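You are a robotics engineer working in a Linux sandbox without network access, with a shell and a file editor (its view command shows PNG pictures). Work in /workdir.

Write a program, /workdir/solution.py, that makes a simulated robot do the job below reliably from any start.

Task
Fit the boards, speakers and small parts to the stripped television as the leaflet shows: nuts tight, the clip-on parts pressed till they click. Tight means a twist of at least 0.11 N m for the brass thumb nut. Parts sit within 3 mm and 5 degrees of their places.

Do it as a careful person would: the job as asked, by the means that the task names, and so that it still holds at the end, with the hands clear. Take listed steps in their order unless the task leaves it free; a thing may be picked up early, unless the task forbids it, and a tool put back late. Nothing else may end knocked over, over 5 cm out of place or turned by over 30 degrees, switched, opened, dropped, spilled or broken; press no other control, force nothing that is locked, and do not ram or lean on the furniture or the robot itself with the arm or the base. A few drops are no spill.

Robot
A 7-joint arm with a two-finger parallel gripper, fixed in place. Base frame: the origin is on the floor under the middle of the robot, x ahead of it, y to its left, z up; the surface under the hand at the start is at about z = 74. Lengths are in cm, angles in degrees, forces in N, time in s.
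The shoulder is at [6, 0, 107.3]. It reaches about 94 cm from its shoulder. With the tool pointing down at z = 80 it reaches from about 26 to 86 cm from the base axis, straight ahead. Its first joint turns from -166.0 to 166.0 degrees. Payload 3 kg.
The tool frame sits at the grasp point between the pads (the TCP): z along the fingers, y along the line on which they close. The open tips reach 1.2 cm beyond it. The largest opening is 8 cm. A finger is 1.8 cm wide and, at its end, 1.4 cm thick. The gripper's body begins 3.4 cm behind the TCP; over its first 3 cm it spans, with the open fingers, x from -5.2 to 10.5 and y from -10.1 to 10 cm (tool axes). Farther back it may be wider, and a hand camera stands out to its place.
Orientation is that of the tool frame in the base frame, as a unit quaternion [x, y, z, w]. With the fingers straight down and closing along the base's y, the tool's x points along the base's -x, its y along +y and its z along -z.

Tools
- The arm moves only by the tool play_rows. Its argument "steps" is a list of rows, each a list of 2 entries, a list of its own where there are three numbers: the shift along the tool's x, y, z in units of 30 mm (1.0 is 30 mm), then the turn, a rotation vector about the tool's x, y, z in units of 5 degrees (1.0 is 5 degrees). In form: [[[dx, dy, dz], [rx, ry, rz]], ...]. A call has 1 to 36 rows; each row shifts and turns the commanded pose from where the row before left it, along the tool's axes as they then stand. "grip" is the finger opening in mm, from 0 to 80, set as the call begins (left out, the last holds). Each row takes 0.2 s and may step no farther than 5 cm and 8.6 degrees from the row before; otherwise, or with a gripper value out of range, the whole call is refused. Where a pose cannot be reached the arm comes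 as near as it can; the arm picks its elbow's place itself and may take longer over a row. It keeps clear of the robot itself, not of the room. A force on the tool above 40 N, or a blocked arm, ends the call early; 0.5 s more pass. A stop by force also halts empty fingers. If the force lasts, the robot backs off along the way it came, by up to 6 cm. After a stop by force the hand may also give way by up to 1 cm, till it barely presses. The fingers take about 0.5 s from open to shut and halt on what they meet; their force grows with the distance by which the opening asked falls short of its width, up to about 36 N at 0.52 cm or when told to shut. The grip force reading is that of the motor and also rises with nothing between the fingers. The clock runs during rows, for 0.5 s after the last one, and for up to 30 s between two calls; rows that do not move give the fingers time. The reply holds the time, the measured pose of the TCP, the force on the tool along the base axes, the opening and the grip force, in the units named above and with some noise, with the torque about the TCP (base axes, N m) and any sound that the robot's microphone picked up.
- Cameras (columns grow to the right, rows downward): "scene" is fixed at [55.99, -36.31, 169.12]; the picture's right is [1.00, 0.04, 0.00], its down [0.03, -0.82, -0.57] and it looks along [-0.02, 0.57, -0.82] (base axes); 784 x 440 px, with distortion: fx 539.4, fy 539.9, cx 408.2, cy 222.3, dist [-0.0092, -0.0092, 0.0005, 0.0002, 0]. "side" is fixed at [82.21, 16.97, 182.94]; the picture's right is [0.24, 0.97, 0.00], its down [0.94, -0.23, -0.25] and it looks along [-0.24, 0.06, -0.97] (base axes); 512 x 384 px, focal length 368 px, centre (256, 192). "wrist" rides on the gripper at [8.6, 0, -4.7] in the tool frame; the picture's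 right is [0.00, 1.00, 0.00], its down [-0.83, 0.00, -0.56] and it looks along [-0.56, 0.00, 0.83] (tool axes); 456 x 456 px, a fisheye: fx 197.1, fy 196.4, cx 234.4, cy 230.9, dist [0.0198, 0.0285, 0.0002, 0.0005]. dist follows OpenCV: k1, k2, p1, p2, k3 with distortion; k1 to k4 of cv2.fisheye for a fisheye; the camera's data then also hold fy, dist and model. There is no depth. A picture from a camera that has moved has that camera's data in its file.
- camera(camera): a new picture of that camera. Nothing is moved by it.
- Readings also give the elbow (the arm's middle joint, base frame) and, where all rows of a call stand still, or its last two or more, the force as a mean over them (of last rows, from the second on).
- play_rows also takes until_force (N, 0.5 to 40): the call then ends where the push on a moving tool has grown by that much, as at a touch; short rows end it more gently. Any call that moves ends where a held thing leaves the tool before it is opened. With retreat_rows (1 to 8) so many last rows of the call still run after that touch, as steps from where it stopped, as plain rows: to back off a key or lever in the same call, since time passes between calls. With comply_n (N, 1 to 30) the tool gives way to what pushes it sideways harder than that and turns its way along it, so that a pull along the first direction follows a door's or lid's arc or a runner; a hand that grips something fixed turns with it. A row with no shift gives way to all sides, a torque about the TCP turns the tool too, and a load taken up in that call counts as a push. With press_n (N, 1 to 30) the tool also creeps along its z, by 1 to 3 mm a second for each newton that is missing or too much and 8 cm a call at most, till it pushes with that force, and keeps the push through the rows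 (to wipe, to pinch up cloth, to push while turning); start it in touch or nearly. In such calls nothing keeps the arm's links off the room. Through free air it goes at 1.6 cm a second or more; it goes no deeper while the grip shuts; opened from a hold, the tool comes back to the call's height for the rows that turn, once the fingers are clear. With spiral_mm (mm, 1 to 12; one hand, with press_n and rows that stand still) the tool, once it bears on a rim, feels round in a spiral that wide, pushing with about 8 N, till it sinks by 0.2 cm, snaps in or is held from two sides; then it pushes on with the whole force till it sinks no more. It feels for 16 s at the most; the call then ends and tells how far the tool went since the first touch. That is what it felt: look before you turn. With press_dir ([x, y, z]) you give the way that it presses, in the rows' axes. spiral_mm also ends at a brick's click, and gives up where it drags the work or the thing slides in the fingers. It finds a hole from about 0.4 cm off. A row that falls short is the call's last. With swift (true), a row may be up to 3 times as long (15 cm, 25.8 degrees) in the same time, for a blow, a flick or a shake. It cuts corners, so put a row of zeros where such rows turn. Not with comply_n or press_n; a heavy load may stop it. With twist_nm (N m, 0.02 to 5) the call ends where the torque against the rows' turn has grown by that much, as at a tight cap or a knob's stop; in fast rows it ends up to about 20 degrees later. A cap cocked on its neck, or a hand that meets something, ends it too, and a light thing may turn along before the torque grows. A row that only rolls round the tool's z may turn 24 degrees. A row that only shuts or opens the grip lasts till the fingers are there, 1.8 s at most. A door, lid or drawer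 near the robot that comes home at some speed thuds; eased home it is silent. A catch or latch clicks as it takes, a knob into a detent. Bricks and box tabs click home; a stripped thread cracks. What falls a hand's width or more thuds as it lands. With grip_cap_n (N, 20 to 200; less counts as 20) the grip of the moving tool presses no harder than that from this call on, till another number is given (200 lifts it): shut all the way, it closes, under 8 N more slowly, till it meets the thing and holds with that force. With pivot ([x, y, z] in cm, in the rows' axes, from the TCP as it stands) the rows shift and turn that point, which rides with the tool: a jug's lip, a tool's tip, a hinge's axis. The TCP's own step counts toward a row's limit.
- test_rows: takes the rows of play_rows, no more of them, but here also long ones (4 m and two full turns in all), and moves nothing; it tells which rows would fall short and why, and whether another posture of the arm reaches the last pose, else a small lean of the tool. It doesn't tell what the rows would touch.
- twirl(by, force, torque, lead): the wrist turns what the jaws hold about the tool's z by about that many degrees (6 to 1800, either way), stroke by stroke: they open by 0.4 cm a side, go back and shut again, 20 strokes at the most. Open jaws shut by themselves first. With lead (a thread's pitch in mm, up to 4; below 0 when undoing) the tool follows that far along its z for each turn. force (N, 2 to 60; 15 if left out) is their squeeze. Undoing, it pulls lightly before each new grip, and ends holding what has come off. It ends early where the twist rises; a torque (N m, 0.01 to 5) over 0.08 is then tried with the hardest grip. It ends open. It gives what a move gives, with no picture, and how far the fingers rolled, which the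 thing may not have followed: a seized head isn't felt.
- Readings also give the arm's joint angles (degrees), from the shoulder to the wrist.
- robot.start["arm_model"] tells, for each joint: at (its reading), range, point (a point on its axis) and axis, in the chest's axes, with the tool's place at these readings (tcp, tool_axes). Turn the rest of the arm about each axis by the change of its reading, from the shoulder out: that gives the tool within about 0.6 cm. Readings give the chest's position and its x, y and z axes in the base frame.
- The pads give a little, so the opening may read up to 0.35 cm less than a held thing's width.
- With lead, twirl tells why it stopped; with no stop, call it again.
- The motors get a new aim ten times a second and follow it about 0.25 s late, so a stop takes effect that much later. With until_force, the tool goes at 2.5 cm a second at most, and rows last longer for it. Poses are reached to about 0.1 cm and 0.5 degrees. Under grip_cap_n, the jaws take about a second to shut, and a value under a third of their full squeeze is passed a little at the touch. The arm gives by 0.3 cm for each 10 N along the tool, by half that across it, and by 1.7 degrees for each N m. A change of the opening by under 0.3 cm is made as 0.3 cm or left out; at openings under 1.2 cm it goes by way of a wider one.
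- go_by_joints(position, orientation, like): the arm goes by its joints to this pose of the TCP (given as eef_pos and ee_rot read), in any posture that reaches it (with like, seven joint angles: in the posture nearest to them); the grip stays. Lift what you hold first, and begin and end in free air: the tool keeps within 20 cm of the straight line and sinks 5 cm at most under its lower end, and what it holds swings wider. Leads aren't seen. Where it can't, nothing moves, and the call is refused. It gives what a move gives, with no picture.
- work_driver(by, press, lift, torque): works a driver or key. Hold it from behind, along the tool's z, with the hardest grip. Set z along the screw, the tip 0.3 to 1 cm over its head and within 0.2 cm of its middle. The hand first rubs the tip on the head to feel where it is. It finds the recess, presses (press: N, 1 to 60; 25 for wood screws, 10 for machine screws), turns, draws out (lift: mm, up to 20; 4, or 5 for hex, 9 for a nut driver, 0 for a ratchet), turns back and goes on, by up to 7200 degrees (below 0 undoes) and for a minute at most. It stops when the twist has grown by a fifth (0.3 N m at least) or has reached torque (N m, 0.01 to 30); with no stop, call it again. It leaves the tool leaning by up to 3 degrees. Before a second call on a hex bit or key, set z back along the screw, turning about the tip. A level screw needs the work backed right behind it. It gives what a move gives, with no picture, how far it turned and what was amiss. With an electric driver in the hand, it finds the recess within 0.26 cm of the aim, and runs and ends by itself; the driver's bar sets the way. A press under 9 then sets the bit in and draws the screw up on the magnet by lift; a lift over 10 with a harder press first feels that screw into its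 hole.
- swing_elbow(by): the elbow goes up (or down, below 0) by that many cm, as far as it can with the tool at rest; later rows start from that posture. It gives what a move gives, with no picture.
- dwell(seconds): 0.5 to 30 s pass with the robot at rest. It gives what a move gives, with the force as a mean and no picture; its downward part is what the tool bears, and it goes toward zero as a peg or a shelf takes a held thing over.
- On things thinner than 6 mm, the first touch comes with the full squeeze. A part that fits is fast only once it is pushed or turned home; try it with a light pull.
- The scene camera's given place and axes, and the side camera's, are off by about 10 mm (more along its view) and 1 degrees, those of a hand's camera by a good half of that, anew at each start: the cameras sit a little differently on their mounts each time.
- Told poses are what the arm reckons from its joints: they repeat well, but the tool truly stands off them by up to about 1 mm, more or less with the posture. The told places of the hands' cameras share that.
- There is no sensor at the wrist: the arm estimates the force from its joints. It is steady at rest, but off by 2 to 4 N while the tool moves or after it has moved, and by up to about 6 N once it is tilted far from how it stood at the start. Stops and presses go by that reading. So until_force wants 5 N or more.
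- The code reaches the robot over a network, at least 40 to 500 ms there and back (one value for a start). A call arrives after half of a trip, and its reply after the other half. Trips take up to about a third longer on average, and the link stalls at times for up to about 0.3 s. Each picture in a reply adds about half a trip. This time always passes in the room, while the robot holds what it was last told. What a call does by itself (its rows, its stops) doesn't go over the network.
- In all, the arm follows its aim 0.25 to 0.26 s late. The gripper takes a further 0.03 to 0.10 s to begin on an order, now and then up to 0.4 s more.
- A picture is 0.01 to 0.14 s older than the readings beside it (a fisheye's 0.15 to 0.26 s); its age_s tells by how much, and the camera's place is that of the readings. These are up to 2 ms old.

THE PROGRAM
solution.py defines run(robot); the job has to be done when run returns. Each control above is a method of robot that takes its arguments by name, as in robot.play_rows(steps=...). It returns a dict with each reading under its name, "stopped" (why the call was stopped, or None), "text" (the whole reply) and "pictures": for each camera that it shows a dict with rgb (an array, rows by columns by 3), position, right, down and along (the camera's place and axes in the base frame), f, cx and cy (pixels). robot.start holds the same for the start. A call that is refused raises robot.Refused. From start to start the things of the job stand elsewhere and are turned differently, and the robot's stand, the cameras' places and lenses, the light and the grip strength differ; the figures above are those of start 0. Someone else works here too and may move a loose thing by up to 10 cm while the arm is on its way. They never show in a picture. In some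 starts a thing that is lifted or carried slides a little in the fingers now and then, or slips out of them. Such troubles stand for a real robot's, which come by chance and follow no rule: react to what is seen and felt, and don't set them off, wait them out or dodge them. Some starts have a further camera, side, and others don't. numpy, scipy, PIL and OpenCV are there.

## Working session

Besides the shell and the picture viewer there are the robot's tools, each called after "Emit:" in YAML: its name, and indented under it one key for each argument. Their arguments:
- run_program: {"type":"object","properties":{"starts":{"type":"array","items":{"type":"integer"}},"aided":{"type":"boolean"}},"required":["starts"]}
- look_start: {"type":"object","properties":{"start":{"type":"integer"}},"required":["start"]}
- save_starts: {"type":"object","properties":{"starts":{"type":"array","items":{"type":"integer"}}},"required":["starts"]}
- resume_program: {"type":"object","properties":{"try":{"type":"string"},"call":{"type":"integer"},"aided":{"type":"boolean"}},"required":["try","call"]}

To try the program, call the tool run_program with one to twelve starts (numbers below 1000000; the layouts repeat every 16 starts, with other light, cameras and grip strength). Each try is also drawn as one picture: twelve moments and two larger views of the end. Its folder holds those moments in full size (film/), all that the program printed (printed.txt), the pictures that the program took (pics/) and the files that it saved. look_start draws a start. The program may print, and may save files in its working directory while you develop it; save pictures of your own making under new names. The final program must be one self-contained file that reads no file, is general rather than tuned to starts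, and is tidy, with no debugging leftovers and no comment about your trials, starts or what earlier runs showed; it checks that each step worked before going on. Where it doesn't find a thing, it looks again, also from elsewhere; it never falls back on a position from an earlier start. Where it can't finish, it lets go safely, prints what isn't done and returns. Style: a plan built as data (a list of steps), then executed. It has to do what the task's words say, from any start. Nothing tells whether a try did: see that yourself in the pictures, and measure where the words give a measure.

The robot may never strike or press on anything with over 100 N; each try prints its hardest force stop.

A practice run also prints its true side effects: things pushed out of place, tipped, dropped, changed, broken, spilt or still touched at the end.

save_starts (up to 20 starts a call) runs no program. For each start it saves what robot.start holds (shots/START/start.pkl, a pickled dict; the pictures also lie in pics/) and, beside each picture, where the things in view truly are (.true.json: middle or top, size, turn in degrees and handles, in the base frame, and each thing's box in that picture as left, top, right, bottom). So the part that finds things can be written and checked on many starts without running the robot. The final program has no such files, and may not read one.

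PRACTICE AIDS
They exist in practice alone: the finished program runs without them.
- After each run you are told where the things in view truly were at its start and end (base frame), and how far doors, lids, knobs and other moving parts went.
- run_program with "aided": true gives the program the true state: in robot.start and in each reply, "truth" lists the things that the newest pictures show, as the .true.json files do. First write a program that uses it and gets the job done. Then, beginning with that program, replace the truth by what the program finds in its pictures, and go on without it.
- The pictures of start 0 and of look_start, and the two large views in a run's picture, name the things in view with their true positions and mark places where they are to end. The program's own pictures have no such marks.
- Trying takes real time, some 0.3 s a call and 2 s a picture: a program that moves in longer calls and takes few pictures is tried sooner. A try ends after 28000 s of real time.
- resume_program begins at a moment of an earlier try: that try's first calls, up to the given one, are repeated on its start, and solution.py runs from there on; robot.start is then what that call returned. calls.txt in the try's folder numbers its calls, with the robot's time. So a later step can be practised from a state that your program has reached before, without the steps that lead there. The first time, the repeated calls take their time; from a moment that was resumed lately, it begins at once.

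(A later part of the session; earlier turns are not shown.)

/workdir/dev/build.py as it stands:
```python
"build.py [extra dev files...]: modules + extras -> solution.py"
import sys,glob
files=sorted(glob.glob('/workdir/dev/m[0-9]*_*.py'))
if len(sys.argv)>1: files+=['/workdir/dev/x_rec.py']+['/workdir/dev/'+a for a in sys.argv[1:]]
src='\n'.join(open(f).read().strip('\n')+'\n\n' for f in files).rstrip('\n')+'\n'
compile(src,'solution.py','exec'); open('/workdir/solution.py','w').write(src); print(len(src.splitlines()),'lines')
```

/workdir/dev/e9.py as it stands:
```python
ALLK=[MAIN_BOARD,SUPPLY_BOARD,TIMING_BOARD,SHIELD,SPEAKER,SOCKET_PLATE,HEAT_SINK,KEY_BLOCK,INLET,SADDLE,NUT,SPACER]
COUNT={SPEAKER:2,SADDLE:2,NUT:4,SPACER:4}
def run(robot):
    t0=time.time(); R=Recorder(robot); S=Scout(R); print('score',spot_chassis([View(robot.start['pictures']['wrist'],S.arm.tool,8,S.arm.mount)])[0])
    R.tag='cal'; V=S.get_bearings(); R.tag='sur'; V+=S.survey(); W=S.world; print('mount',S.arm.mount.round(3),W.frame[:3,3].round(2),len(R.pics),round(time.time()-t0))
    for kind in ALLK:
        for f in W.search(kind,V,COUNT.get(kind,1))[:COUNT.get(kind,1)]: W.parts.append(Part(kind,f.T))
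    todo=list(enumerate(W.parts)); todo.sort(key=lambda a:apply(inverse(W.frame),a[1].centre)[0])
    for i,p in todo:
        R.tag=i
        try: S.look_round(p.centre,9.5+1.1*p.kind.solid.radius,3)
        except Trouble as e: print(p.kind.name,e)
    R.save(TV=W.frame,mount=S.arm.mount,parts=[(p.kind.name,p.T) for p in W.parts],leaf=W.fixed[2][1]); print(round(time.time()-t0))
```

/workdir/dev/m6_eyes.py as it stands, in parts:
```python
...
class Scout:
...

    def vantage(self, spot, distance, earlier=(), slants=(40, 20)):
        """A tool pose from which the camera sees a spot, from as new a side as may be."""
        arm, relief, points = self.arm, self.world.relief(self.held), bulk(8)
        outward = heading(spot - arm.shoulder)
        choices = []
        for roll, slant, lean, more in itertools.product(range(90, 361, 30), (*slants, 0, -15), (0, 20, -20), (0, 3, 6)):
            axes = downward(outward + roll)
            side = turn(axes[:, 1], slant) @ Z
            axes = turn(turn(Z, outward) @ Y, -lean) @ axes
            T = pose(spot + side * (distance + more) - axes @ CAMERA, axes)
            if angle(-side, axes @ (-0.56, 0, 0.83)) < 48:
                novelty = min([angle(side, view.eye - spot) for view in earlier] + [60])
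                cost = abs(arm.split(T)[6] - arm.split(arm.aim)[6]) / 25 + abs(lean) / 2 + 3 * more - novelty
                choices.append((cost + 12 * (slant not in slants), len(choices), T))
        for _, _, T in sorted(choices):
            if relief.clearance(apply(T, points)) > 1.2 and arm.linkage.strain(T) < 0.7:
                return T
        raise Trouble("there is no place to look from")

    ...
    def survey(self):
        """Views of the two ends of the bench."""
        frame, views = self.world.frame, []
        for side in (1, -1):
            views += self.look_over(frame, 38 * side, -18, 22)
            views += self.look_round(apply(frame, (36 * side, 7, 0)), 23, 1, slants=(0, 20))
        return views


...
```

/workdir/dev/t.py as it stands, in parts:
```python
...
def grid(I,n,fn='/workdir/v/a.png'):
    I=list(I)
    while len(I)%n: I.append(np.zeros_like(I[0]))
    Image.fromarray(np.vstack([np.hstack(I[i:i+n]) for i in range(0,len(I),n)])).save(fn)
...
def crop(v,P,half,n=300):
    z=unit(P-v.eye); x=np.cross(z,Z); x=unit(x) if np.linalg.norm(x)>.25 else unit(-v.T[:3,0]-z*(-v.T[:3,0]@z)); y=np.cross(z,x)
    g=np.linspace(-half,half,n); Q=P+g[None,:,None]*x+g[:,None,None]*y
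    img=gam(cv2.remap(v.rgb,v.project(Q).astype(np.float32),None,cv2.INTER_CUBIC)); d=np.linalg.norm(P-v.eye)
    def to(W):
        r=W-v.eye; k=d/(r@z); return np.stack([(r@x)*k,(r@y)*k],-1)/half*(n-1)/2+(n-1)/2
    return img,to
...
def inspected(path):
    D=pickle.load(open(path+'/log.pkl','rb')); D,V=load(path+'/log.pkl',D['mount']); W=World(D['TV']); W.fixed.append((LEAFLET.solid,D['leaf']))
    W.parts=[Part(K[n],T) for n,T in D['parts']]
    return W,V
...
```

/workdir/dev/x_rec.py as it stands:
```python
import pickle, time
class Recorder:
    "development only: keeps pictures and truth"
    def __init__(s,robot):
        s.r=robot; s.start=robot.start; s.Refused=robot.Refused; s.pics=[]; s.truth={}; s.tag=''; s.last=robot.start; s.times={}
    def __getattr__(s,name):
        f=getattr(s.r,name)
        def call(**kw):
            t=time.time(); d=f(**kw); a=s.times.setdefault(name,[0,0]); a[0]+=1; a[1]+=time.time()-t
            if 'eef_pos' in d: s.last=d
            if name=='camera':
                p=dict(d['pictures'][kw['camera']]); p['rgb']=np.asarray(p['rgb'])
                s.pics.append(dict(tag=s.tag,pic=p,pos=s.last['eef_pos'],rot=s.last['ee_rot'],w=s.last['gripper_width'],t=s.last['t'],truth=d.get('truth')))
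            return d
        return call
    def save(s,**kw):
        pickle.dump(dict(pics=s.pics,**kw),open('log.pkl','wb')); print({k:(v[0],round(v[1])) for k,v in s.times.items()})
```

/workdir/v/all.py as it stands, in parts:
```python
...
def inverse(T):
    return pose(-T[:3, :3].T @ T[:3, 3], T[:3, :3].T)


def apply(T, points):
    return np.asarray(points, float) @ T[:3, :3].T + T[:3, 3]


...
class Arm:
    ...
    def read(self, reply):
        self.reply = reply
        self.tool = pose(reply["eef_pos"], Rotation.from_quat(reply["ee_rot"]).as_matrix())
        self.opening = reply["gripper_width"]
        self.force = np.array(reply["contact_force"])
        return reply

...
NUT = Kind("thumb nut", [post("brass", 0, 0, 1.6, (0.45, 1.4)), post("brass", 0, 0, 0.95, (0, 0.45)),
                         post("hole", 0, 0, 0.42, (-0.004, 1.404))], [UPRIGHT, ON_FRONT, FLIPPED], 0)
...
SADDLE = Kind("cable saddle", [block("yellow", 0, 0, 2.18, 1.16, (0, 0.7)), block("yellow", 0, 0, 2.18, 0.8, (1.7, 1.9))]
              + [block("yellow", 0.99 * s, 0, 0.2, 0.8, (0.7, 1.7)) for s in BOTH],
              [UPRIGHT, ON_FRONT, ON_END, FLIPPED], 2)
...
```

View /workdir/v/a.png

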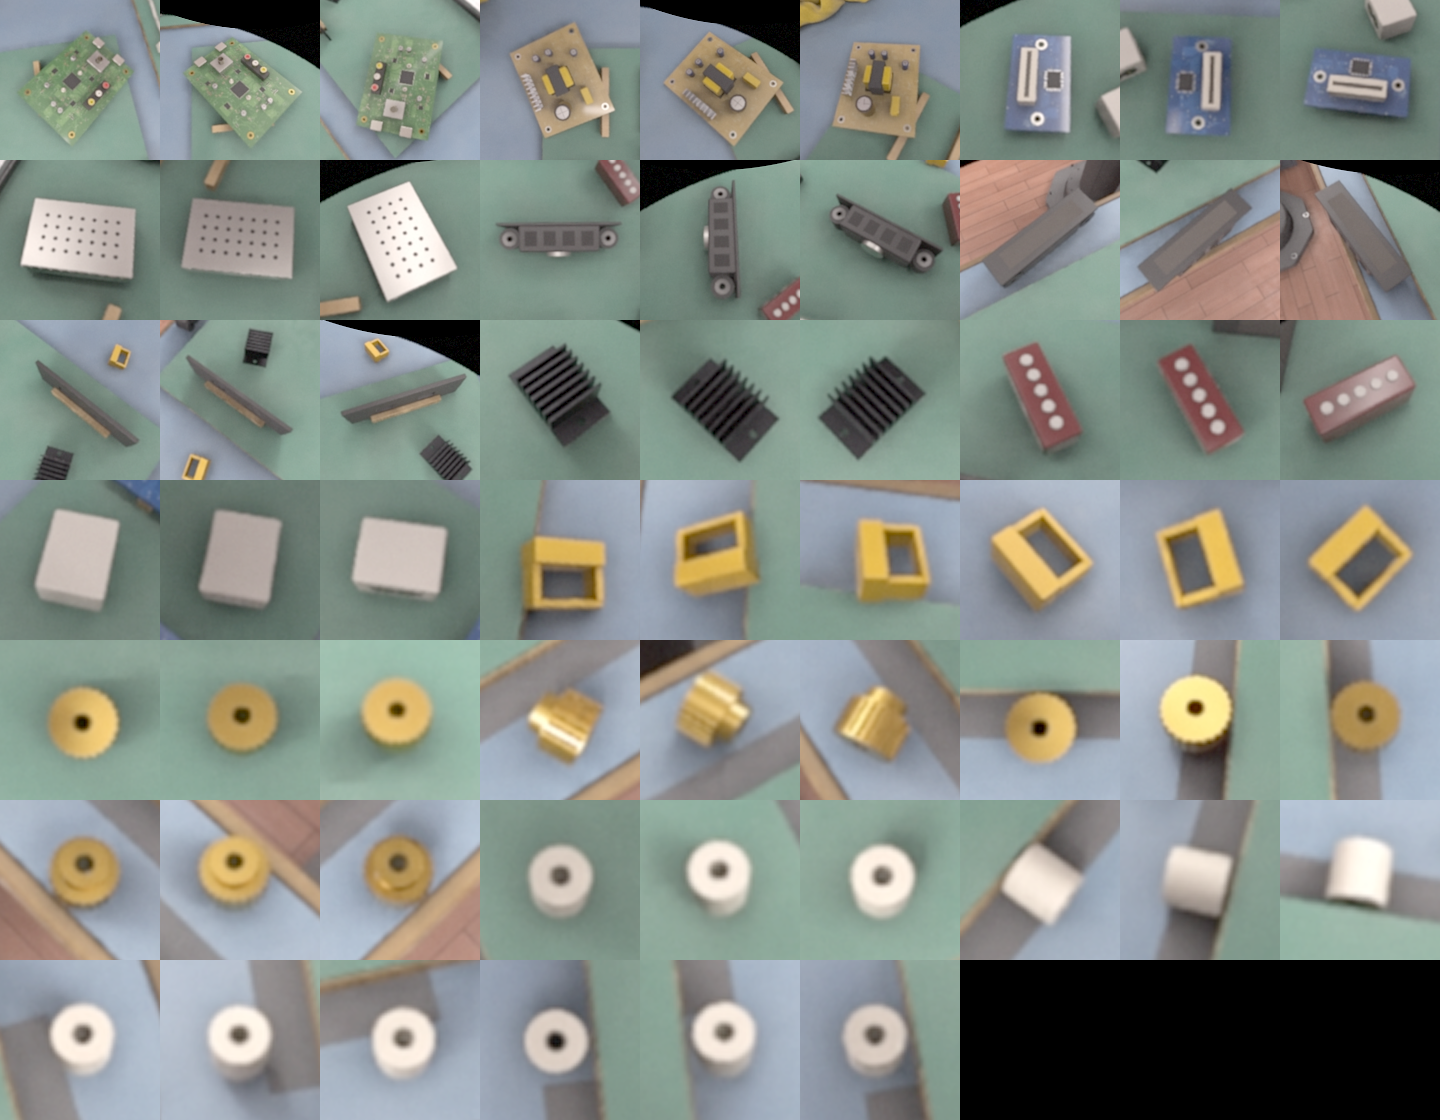

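```bash
cd /workdir; export OMP_NUM_THREADS=1 OPENBLAS_NUM_THREADS=1; sed -i 's/side = turn(axes\[:, 1\], slant) @ Z/side = turn(axes[:, 1], -slant) @ Z/; s/slants=(40, 20)/slants=(45, 33)/g; s/(\*slants, 0, -15)/(*slants, 15, 0, -12)/; s/slants=(0, 20)/slants=(15, 0)/; s/for view in earlier\] + \[60\])/for view in earlier] + [70])/' dev/m6_eyes.py; python dev/build.py e9.py; cat > /tmp/a.py <<'E'
exec(open('/workdir/dev/t.py').read())
for s in (4,14):
  W,V=inspected(f'runs/012_start{s}')
  print([(p.kind.name,apply(inverse(W.frame),p.centre).round(0)) for p in W.parts if p.kind in (NUT,SADDLE)])
E
python /tmp/a.py
```

```text
1187 lines
[('cable saddle', array([25., -4., -1.])), ('cable saddle', array([-52.,  21.,  -1.])), ('thumb nut', array([ 19., -17.,  -1.])), ('thumb nut', array([ 11., -22.,  -2.])), ('thumb nut', array([ 16., -21.,  -2.])), ('thumb nut', array([-53.,  19.,  -2.]))]
[('cable saddle', array([-31., -18.,  -1.])), ('cable saddle', array([45., -8., -1.])), ('thumb nut', array([ 12., -17.,  -1.])), ('thumb nut', array([-16., -24.,  -2.])), ('thumb nut', array([  6., -21.,  -2.])), ('thumb nut', array([ 11., -20.,  -1.]))]
```

Emit:
run_program:
  starts: [2,7,10,13,20,24]
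  aided: true

```text
start 2: the program ran to its end; ended at 350 s after 156 calls; force stops 0; side effects: none; picture: runs/013_start2/film.png
truly, at the start (base frame, cm): nylon spacer middle [29.2, 35.6, 75.4], turned 41.0 degrees; nylon spacer middle [22.8, 37.9, 74.6], turned -48.0 degrees; nylon spacer middle [36.1, 25.7, 74.6], turned 28.0 degrees; nylon spacer middle [32.5, 27.7, 74.6], turned 9.0 degrees; green main board middle [85.5, 16.3, 76.2], turned -129.0 degrees; blue timing board middle [20.6, 67.3, 76.3], turned -45.0 degrees; brass thumb nut middle [39.8, 30.3, 75.5], turned 71.0 degrees; brass thumb nut middle [47.9, 22.7, 75.5], turned 122.0 degrees; brass thumb nut middle [34.6, 30.5, 75.5], turned 180.0 degrees; brass thumb nut middle [38.2, 23.2, 74.7], turned 73.0 degrees; black heat sink middle [75.2, 28.1, 75.6], turned -35.0 degrees; brown supply board middle [33.3, 72.9, 77.1], turned -138.0 degrees; tin shield middle [27.7, 59.5, 75.8], turned -45.0 degrees; small speaker middle [22.0, 55.2, 76.0], turned -45.0 degrees; small speaker middle [55.3, 4.4, 75.3], turned 148.0 degrees; white mains inlet middle [18.5, 61.5, 75.7], turned 47.0 degrees
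truly, at the end (base frame, cm): nylon spacer middle [29.2, 35.6, 75.4], turned 41.0 degrees; nylon spacer middle [22.8, 37.9, 74.6], turned -48.0 degrees; nylon spacer middle [36.1, 25.7, 74.6], turned 28.0 degrees; nylon spacer middle [32.5, 27.7, 74.6], turned 9.0 degrees; green main board middle [85.5, 16.3, 76.2], turned -129.0 degrees; blue timing board middle [20.6, 67.3, 76.3], turned -45.0 degrees; brass thumb nut middle [39.8, 30.3, 75.5], turned 71.0 degrees; brass thumb nut middle [47.9, 22.7, 75.5], turned 122.0 degrees; brass thumb nut middle [34.6, 30.5, 75.5], turned 180.0 degrees; brass thumb nut middle [38.2, 23.2, 74.7], turned 73.0 degrees; black heat sink middle [75.2, 28.1, 75.6], turned -35.0 degrees; brown supply board middle [33.3, 72.9, 77.1], turned -138.0 degrees; tin shield middle [27.1, 56.6, 75.8], turned -45.0 degrees; small speaker middle [22.0, 55.2, 76.0], turned -45.0 degrees; small speaker middle [55.3, 4.4, 75.3], turned 148.0 degrees; white mains inlet middle [18.5, 61.5, 75.7], turned 47.0 degrees
score 1.6561808586120605
mount [-8.90e-02  3.40e-02  4.55e-01  1.00e-03 -1.60e-02 -3.00e-03  1.00e-03
 -1.74e+00 -5.78e-01] [51.13 41.14 76.41] 16 80
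{'camera': (76, 107), 'play_rows': (79, 234), 'swing_elbow': (1, 1)}
419

start 7: the program ran to its end; ended at 335 s after 156 calls; force stops 0; side effects: none; picture: runs/013_start7/film.png
truly, at the start (base frame, cm): nylon spacer middle [33.1, 28.8, 75.4], turned -163.0 degrees; nylon spacer middle [29.9, 23.3, 74.6], turned 142.0 degrees; nylon spacer middle [20.2, 33.0, 74.6], turned 127.0 degrees; nylon spacer middle [24.6, 29.6, 74.6], turned -123.0 degrees; green main board middle [78.4, 25.6, 76.3], turned -17.0 degrees; blue timing board middle [13.6, 67.3, 76.3], turned -45.0 degrees; brass thumb nut middle [36.8, 17.1, 74.7], turned -27.0 degrees; brass thumb nut middle [18.1, 38.6, 75.5], turned -95.0 degrees; brass thumb nut middle [29.1, 29.8, 75.5], turned -34.0 degrees; brass thumb nut middle [35.7, 22.4, 75.5], turned 146.0 degrees; black heat sink middle [62.9, 23.3, 75.6], turned -20.0 degrees; brown supply board middle [29.2, 67.2, 76.7], turned 31.0 degrees; tin shield middle [18.5, 77.0, 75.8], turned -40.0 degrees; small speaker middle [18.3, 58.8, 76.0], turned -63.0 degrees; small speaker middle [50.6, 7.6, 76.0], turned 125.0 degrees; white mains inlet middle [16.8, 70.6, 75.7], turned -129.0 degrees
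truly, at the end (base frame, cm): nylon spacer middle [33.1, 28.8, 75.4], turned -163.0 degrees; nylon spacer middle [29.9, 23.3, 74.6], turned 142.0 degrees; nylon spacer middle [20.2, 33.0, 74.6], turned 127.0 degrees; nylon spacer middle [24.6, 29.6, 74.6], turned -123.0 degrees; green main board middle [78.4, 25.6, 76.3], turned -17.0 degrees; blue timing board middle [13.6, 67.3, 76.3], turned -45.0 degrees; brass thumb nut middle [36.8, 17.1, 74.7], turned -27.0 degrees; brass thumb nut middle [18.1, 38.6, 75.5], turned -95.0 degrees; brass thumb nut middle [29.1, 29.8, 75.5], turned -34.0 degrees; brass thumb nut middle [35.7, 22.4, 75.5], turned 146.0 degrees; black heat sink middle [62.9, 23.3, 75.6], turned -20.0 degrees; brown supply board middle [29.2, 67.2, 76.7], turned 31.0 degrees; tin shield middle [18.5, 77.0, 75.8], turned -40.0 degrees; small speaker middle [18.3, 58.8, 76.0], turned -63.0 degrees; small speaker middle [50.6, 7.6, 76.0], turned 125.0 degrees; white mains inlet middle [16.8, 70.6, 75.7], turned -129.0 degrees
score 1.536914348602295
mount [ 0.372  0.488  0.505  0.006  0.002 -0.008  0.002 -1.723 -1.034] [44.08 41.41 76.48] 16 78
{'camera': (76, 106), 'play_rows': (79, 230), 'swing_elbow': (1, 2)}
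412

start 10: the program ran to its end; ended at 349 s after 155 calls; force stops 0; side effects: none; picture: runs/013_start10/film.png
truly, at the start (base frame, cm): nylon spacer middle [44.6, 12.8, 75.4], turned 39.0 degrees; nylon spacer middle [31.0, 23.1, 75.4], turned 147.0 degrees; nylon spacer middle [32.3, 17.2, 75.4], turned -62.0 degrees; nylon spacer middle [13.4, 32.7, 74.6], turned 36.0 degrees; green main board middle [76.0, 7.8, 76.3], turned -40.0 degrees; blue timing board middle [13.6, 60.2, 76.3], turned -45.0 degrees; brass thumb nut middle [24.8, 19.5, 74.7], turned -119.0 degrees; brass thumb nut middle [18.4, 27.8, 74.7], turned -154.0 degrees; brass thumb nut middle [39.0, 8.5, 74.7], turned -69.0 degrees; brass thumb nut middle [43.1, 7.2, 75.5], turned 99.0 degrees; black heat sink middle [47.7, 0.8, 75.5], turned 41.0 degrees; brown supply board middle [25.2, 66.4, 77.1], turned -112.0 degrees; tin shield middle [19.6, 53.0, 75.8], turned -126.0 degrees; small speaker middle [14.9, 48.1, 76.0], turned -45.0 degrees; small speaker middle [60.0, -1.4, 76.0], turned 75.0 degrees; white mains inlet middle [4.7, 56.3, 75.7], turned 44.0 degrees
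truly, at the end (base frame, cm): nylon spacer middle [44.6, 12.8, 75.4], turned 39.0 degrees; nylon spacer middle [31.0, 23.1, 75.4], turned 147.0 degrees; nylon spacer middle [32.3, 17.2, 75.4], turned -62.0 degrees; nylon spacer middle [13.4, 32.7, 74.6], turned 36.0 degrees; green main board middle [76.0, 7.8, 76.3], turned -40.0 degrees; blue timing board middle [13.6, 60.2, 76.3], turned -45.0 degrees; brass thumb nut middle [24.8, 19.5, 74.7], turned -119.0 degrees; brass thumb nut middle [18.4, 27.8, 74.7], turned -154.0 degrees; brass thumb nut middle [39.0, 8.5, 74.7], turned -69.0 degrees; brass thumb nut middle [43.1, 7.2, 75.5], turned 99.0 degrees; black heat sink middle [47.7, 0.8, 75.5], turned 41.0 degrees; brown supply board middle [25.2, 66.4, 77.1], turned -112.0 degrees; tin shield middle [19.6, 53.0, 75.8], turned -126.0 degrees; small speaker middle [14.9, 48.1, 76.0], turned -45.0 degrees; small speaker middle [60.0, -1.4, 76.0], turned 75.0 degrees; white mains inlet middle [4.7, 56.3, 75.7], turned 44.0 degrees
score 1.688002347946167
mount [ 2.620e-01  5.490e-01 -3.810e-01  9.000e-03 -7.000e-03 -4.000e-03
  1.000e-03 -1.064e+00 -9.010e-01] [43.95 34.15 76.44] 16 78
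{'camera': (76, 106), 'play_rows': (79, 230)}
410

start 13: the program ran to its end; ended at 319 s after 156 calls; force stops 0; side effects: none; picture: runs/013_start13/film.png
truly, at the start (base frame, cm): nylon spacer middle [38.7, 24.0, 75.4], turned 164.0 degrees; nylon spacer middle [42.4, 12.8, 74.6], turned -25.0 degrees; nylon spacer middle [31.2, 25.5, 75.4], turned -62.0 degrees; nylon spacer middle [40.8, 17.6, 75.4], turned -128.0 degrees; green main board middle [87.4, 5.1, 76.3], turned 8.0 degrees; blue timing board middle [24.2, 56.7, 76.3], turned -45.0 degrees; brass thumb nut middle [48.1, 5.9, 74.7], turned -13.0 degrees; brass thumb nut middle [51.0, 5.7, 75.5], turned -127.0 degrees; brass thumb nut middle [44.2, 16.2, 75.5], turned -32.0 degrees; brass thumb nut middle [56.0, 5.1, 75.5], turned -45.0 degrees; black heat sink middle [71.1, 10.8, 75.6], turned 144.0 degrees; brown supply board middle [34.8, 60.2, 77.1], turned -45.0 degrees; tin shield middle [31.3, 48.9, 75.8], turned -45.0 degrees; small speaker middle [26.9, 41.0, 76.0], turned -3.0 degrees; small speaker middle [66.0, -8.3, 76.0], turned 38.0 degrees; white mains inlet middle [20.6, 53.7, 75.7], turned -103.0 degrees
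truly, at the end (base frame, cm): nylon spacer middle [38.7, 24.0, 75.4], turned 164.0 degrees; nylon spacer middle [42.4, 12.8, 74.6], turned -25.0 degrees; nylon spacer middle [31.2, 25.5, 75.4], turned -62.0 degrees; nylon spacer middle [40.8, 17.6, 75.4], turned -128.0 degrees; green main board middle [87.4, 5.1, 76.3], turned 8.0 degrees; blue timing board middle [24.2, 56.7, 76.3], turned -45.0 degrees; brass thumb nut middle [48.1, 5.9, 74.7], turned -13.0 degrees; brass thumb nut middle [51.0, 5.7, 75.5], turned -127.0 degrees; brass thumb nut middle [44.2, 16.2, 75.5], turned -32.0 degrees; brass thumb nut middle [56.0, 5.1, 75.5], turned -45.0 degrees; black heat sink middle [71.1, 10.8, 75.6], turned 144.0 degrees; brown supply board middle [34.8, 60.2, 77.1], turned -45.0 degrees; tin shield middle [31.3, 48.9, 75.8], turned -45.0 degrees; small speaker middle [26.9, 41.0, 76.0], turned -3.0 degrees; small speaker middle [66.0, -8.3, 76.0], turned 38.0 degrees; white mains inlet middle [20.6, 53.7, 75.7], turned -103.0 degrees
score 1.7297145128250122
mount [-0.315 -0.021  0.568  0.008  0.005 -0.001  0.003 -0.805 -0.504] [54.67 30.74 76.44] 16 75
{'camera': (76, 98), 'play_rows': (79, 221), 'swing_elbow': (1, 2)}
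387

start 20: the program ran to its end; ended at 322 s after 155 calls; force stops 0; side effects: none; picture: runs/013_start20/film.png
truly, at the start (base frame, cm): nylon spacer middle [27.9, 45.0, 75.4], turned 20.0 degrees; nylon spacer middle [34.4, 33.6, 74.6], turned -39.0 degrees; nylon spacer middle [28.7, 40.5, 74.6], turned -46.0 degrees; nylon spacer middle [40.2, 36.2, 75.4], turned 92.0 degrees; green main board middle [88.4, 28.8, 76.3], turned 36.0 degrees; blue timing board middle [20.6, 74.4, 76.3], turned -45.0 degrees; brass thumb nut middle [41.8, 30.1, 75.5], turned -148.0 degrees; brass thumb nut middle [52.6, 23.2, 75.5], turned -43.0 degrees; brass thumb nut middle [46.9, 22.0, 74.7], turned -98.0 degrees; brass thumb nut middle [42.7, 24.9, 74.7], turned -61.0 degrees; black heat sink middle [68.2, 22.1, 75.6], turned 43.0 degrees; brown supply board middle [32.2, 77.4, 77.1], turned 56.0 degrees; tin shield middle [27.7, 66.6, 75.8], turned -45.0 degrees; small speaker middle [11.6, 69.7, 76.0], turned 127.0 degrees; small speaker middle [54.6, 13.8, 75.5], turned 133.0 degrees; white mains inlet middle [17.9, 69.6, 75.7], turned 134.0 degrees
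truly, at the end (base frame, cm): nylon spacer middle [27.9, 45.0, 75.4], turned 20.0 degrees; nylon spacer middle [34.4, 33.6, 74.6], turned -39.0 degrees; nylon spacer middle [28.7, 40.5, 74.6], turned -46.0 degrees; nylon spacer middle [40.2, 36.2, 75.4], turned 92.0 degrees; green main board middle [88.4, 28.8, 76.3], turned 36.0 degrees; blue timing board middle [20.6, 74.4, 76.3], turned -45.0 degrees; brass thumb nut middle [41.8, 30.1, 75.5], turned -148.0 degrees; brass thumb nut middle [52.6, 23.2, 75.5], turned -43.0 degrees; brass thumb nut middle [46.9, 22.0, 74.7], turned -98.0 degrees; brass thumb nut middle [42.7, 24.9, 74.7], turned -61.0 degrees; black heat sink middle [68.2, 22.1, 75.6], turned 43.0 degrees; brown supply board middle [32.2, 77.4, 77.1], turned 56.0 degrees; tin shield middle [27.7, 66.6, 75.8], turned -45.0 degrees; small speaker middle [11.6, 69.7, 76.0], turned 127.0 degrees; small speaker middle [54.6, 13.8, 75.5], turned 133.0 degrees; white mains inlet middle [17.9, 69.6, 75.7], turned 134.0 degrees
score 1.6290545463562012
mount [ 0.072  0.83  -0.334  0.004  0.002 -0.004  0.002 -1.12  -0.348] [51.04 48.23 76.43] 16 75
{'camera': (76, 100), 'play_rows': (79, 207)}
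372

start 24: the program ran to its end; ended at 306 s after 155 calls; force stops 0; side effects: none; picture: runs/013_start24/film.png
truly, at the start (base frame, cm): nylon spacer middle [17.7, 30.3, 74.6], turned 44.0 degrees; nylon spacer middle [26.7, 25.4, 75.4], turned -12.0 degrees; nylon spacer middle [34.4, 13.6, 74.6], turned -43.0 degrees; nylon spacer middle [45.3, 1.4, 74.6], turned -83.0 degrees; green main board middle [78.8, 8.2, 76.7], turned -7.0 degrees; blue timing board middle [17.1, 56.7, 76.3], turned -45.0 degrees; brass thumb nut middle [26.7, 19.4, 74.7], turned -18.0 degrees; brass thumb nut middle [30.2, 14.9, 74.7], turned -2.0 degrees; brass thumb nut middle [38.7, 9.1, 74.7], turned 139.0 degrees; brass thumb nut middle [39.7, 14.9, 75.5], turned 103.0 degrees; black heat sink middle [62.7, -4.2, 75.6], turned 159.0 degrees; brown supply board middle [23.8, 67.7, 76.4], turned 68.0 degrees; tin shield middle [27.2, 50.6, 75.8], turned -29.0 degrees; small speaker middle [18.4, 44.6, 76.0], turned -45.0 degrees; small speaker middle [55.2, -10.0, 75.3], turned 148.0 degrees; white mains inlet middle [12.7, 54.1, 75.7], turned 73.0 degrees
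truly, at the end (base frame, cm): nylon spacer middle [17.7, 30.3, 74.6], turned 44.0 degrees; nylon spacer middle [26.7, 25.4, 75.4], turned -12.0 degrees; nylon spacer middle [34.4, 13.6, 74.6], turned -43.0 degrees; nylon spacer middle [45.3, 1.4, 74.6], turned -83.0 degrees; green main board middle [78.8, 8.2, 76.7], turned -7.0 degrees; blue timing board middle [17.1, 56.7, 76.3], turned -45.0 degrees; brass thumb nut middle [26.7, 19.4, 74.7], turned -18.0 degrees; brass thumb nut middle [30.2, 14.9, 74.7], turned -2.0 degrees; brass thumb nut middle [38.7, 9.1, 74.7], turned 139.0 degrees; brass thumb nut middle [39.7, 14.9, 75.5], turned 103.0 degrees; black heat sink middle [67.4, 1.9, 75.6], turned 164.0 degrees; tin shield middle [27.2, 50.6, 75.8], turned -29.0 degrees; small speaker middle [18.4, 44.6, 76.0], turned -45.0 degrees; small speaker middle [55.2, -10.0, 75.3], turned 148.0 degrees; white mains inlet middle [12.7, 54.1, 75.7], turned 73.0 degrees; red key block middle [11.5, 44.6, 75.7], turned -100.0 degrees
score 1.7581439018249512
mount [-0.007 -0.364 -0.89   0.002 -0.006 -0.007  0.004 -0.853 -0.54 ] [47.71 30.72 76.47] 16 74
{'camera': (76, 94), 'play_rows': (79, 198)}
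360
```

```bash
cd /workdir; export OMP_NUM_THREADS=1 OPENBLAS_NUM_THREADS=1; sed -i 's/012_start8/013_start24/' /tmp/a.py; cat > /tmp/a.py <<'E'
exec(open('/workdir/dev/t.py').read())
W,V=inspected('runs/013_start24'); I=[]
for i,p in enumerate(W.parts):
    for v in [v for v in V if v.tag==i]: I.append(crop(v,p.centre,p.kind.solid.radius*1.2+.4,150)[0])
grid(I,9)
E
python /tmp/a.py
```

```text
(no output)
```

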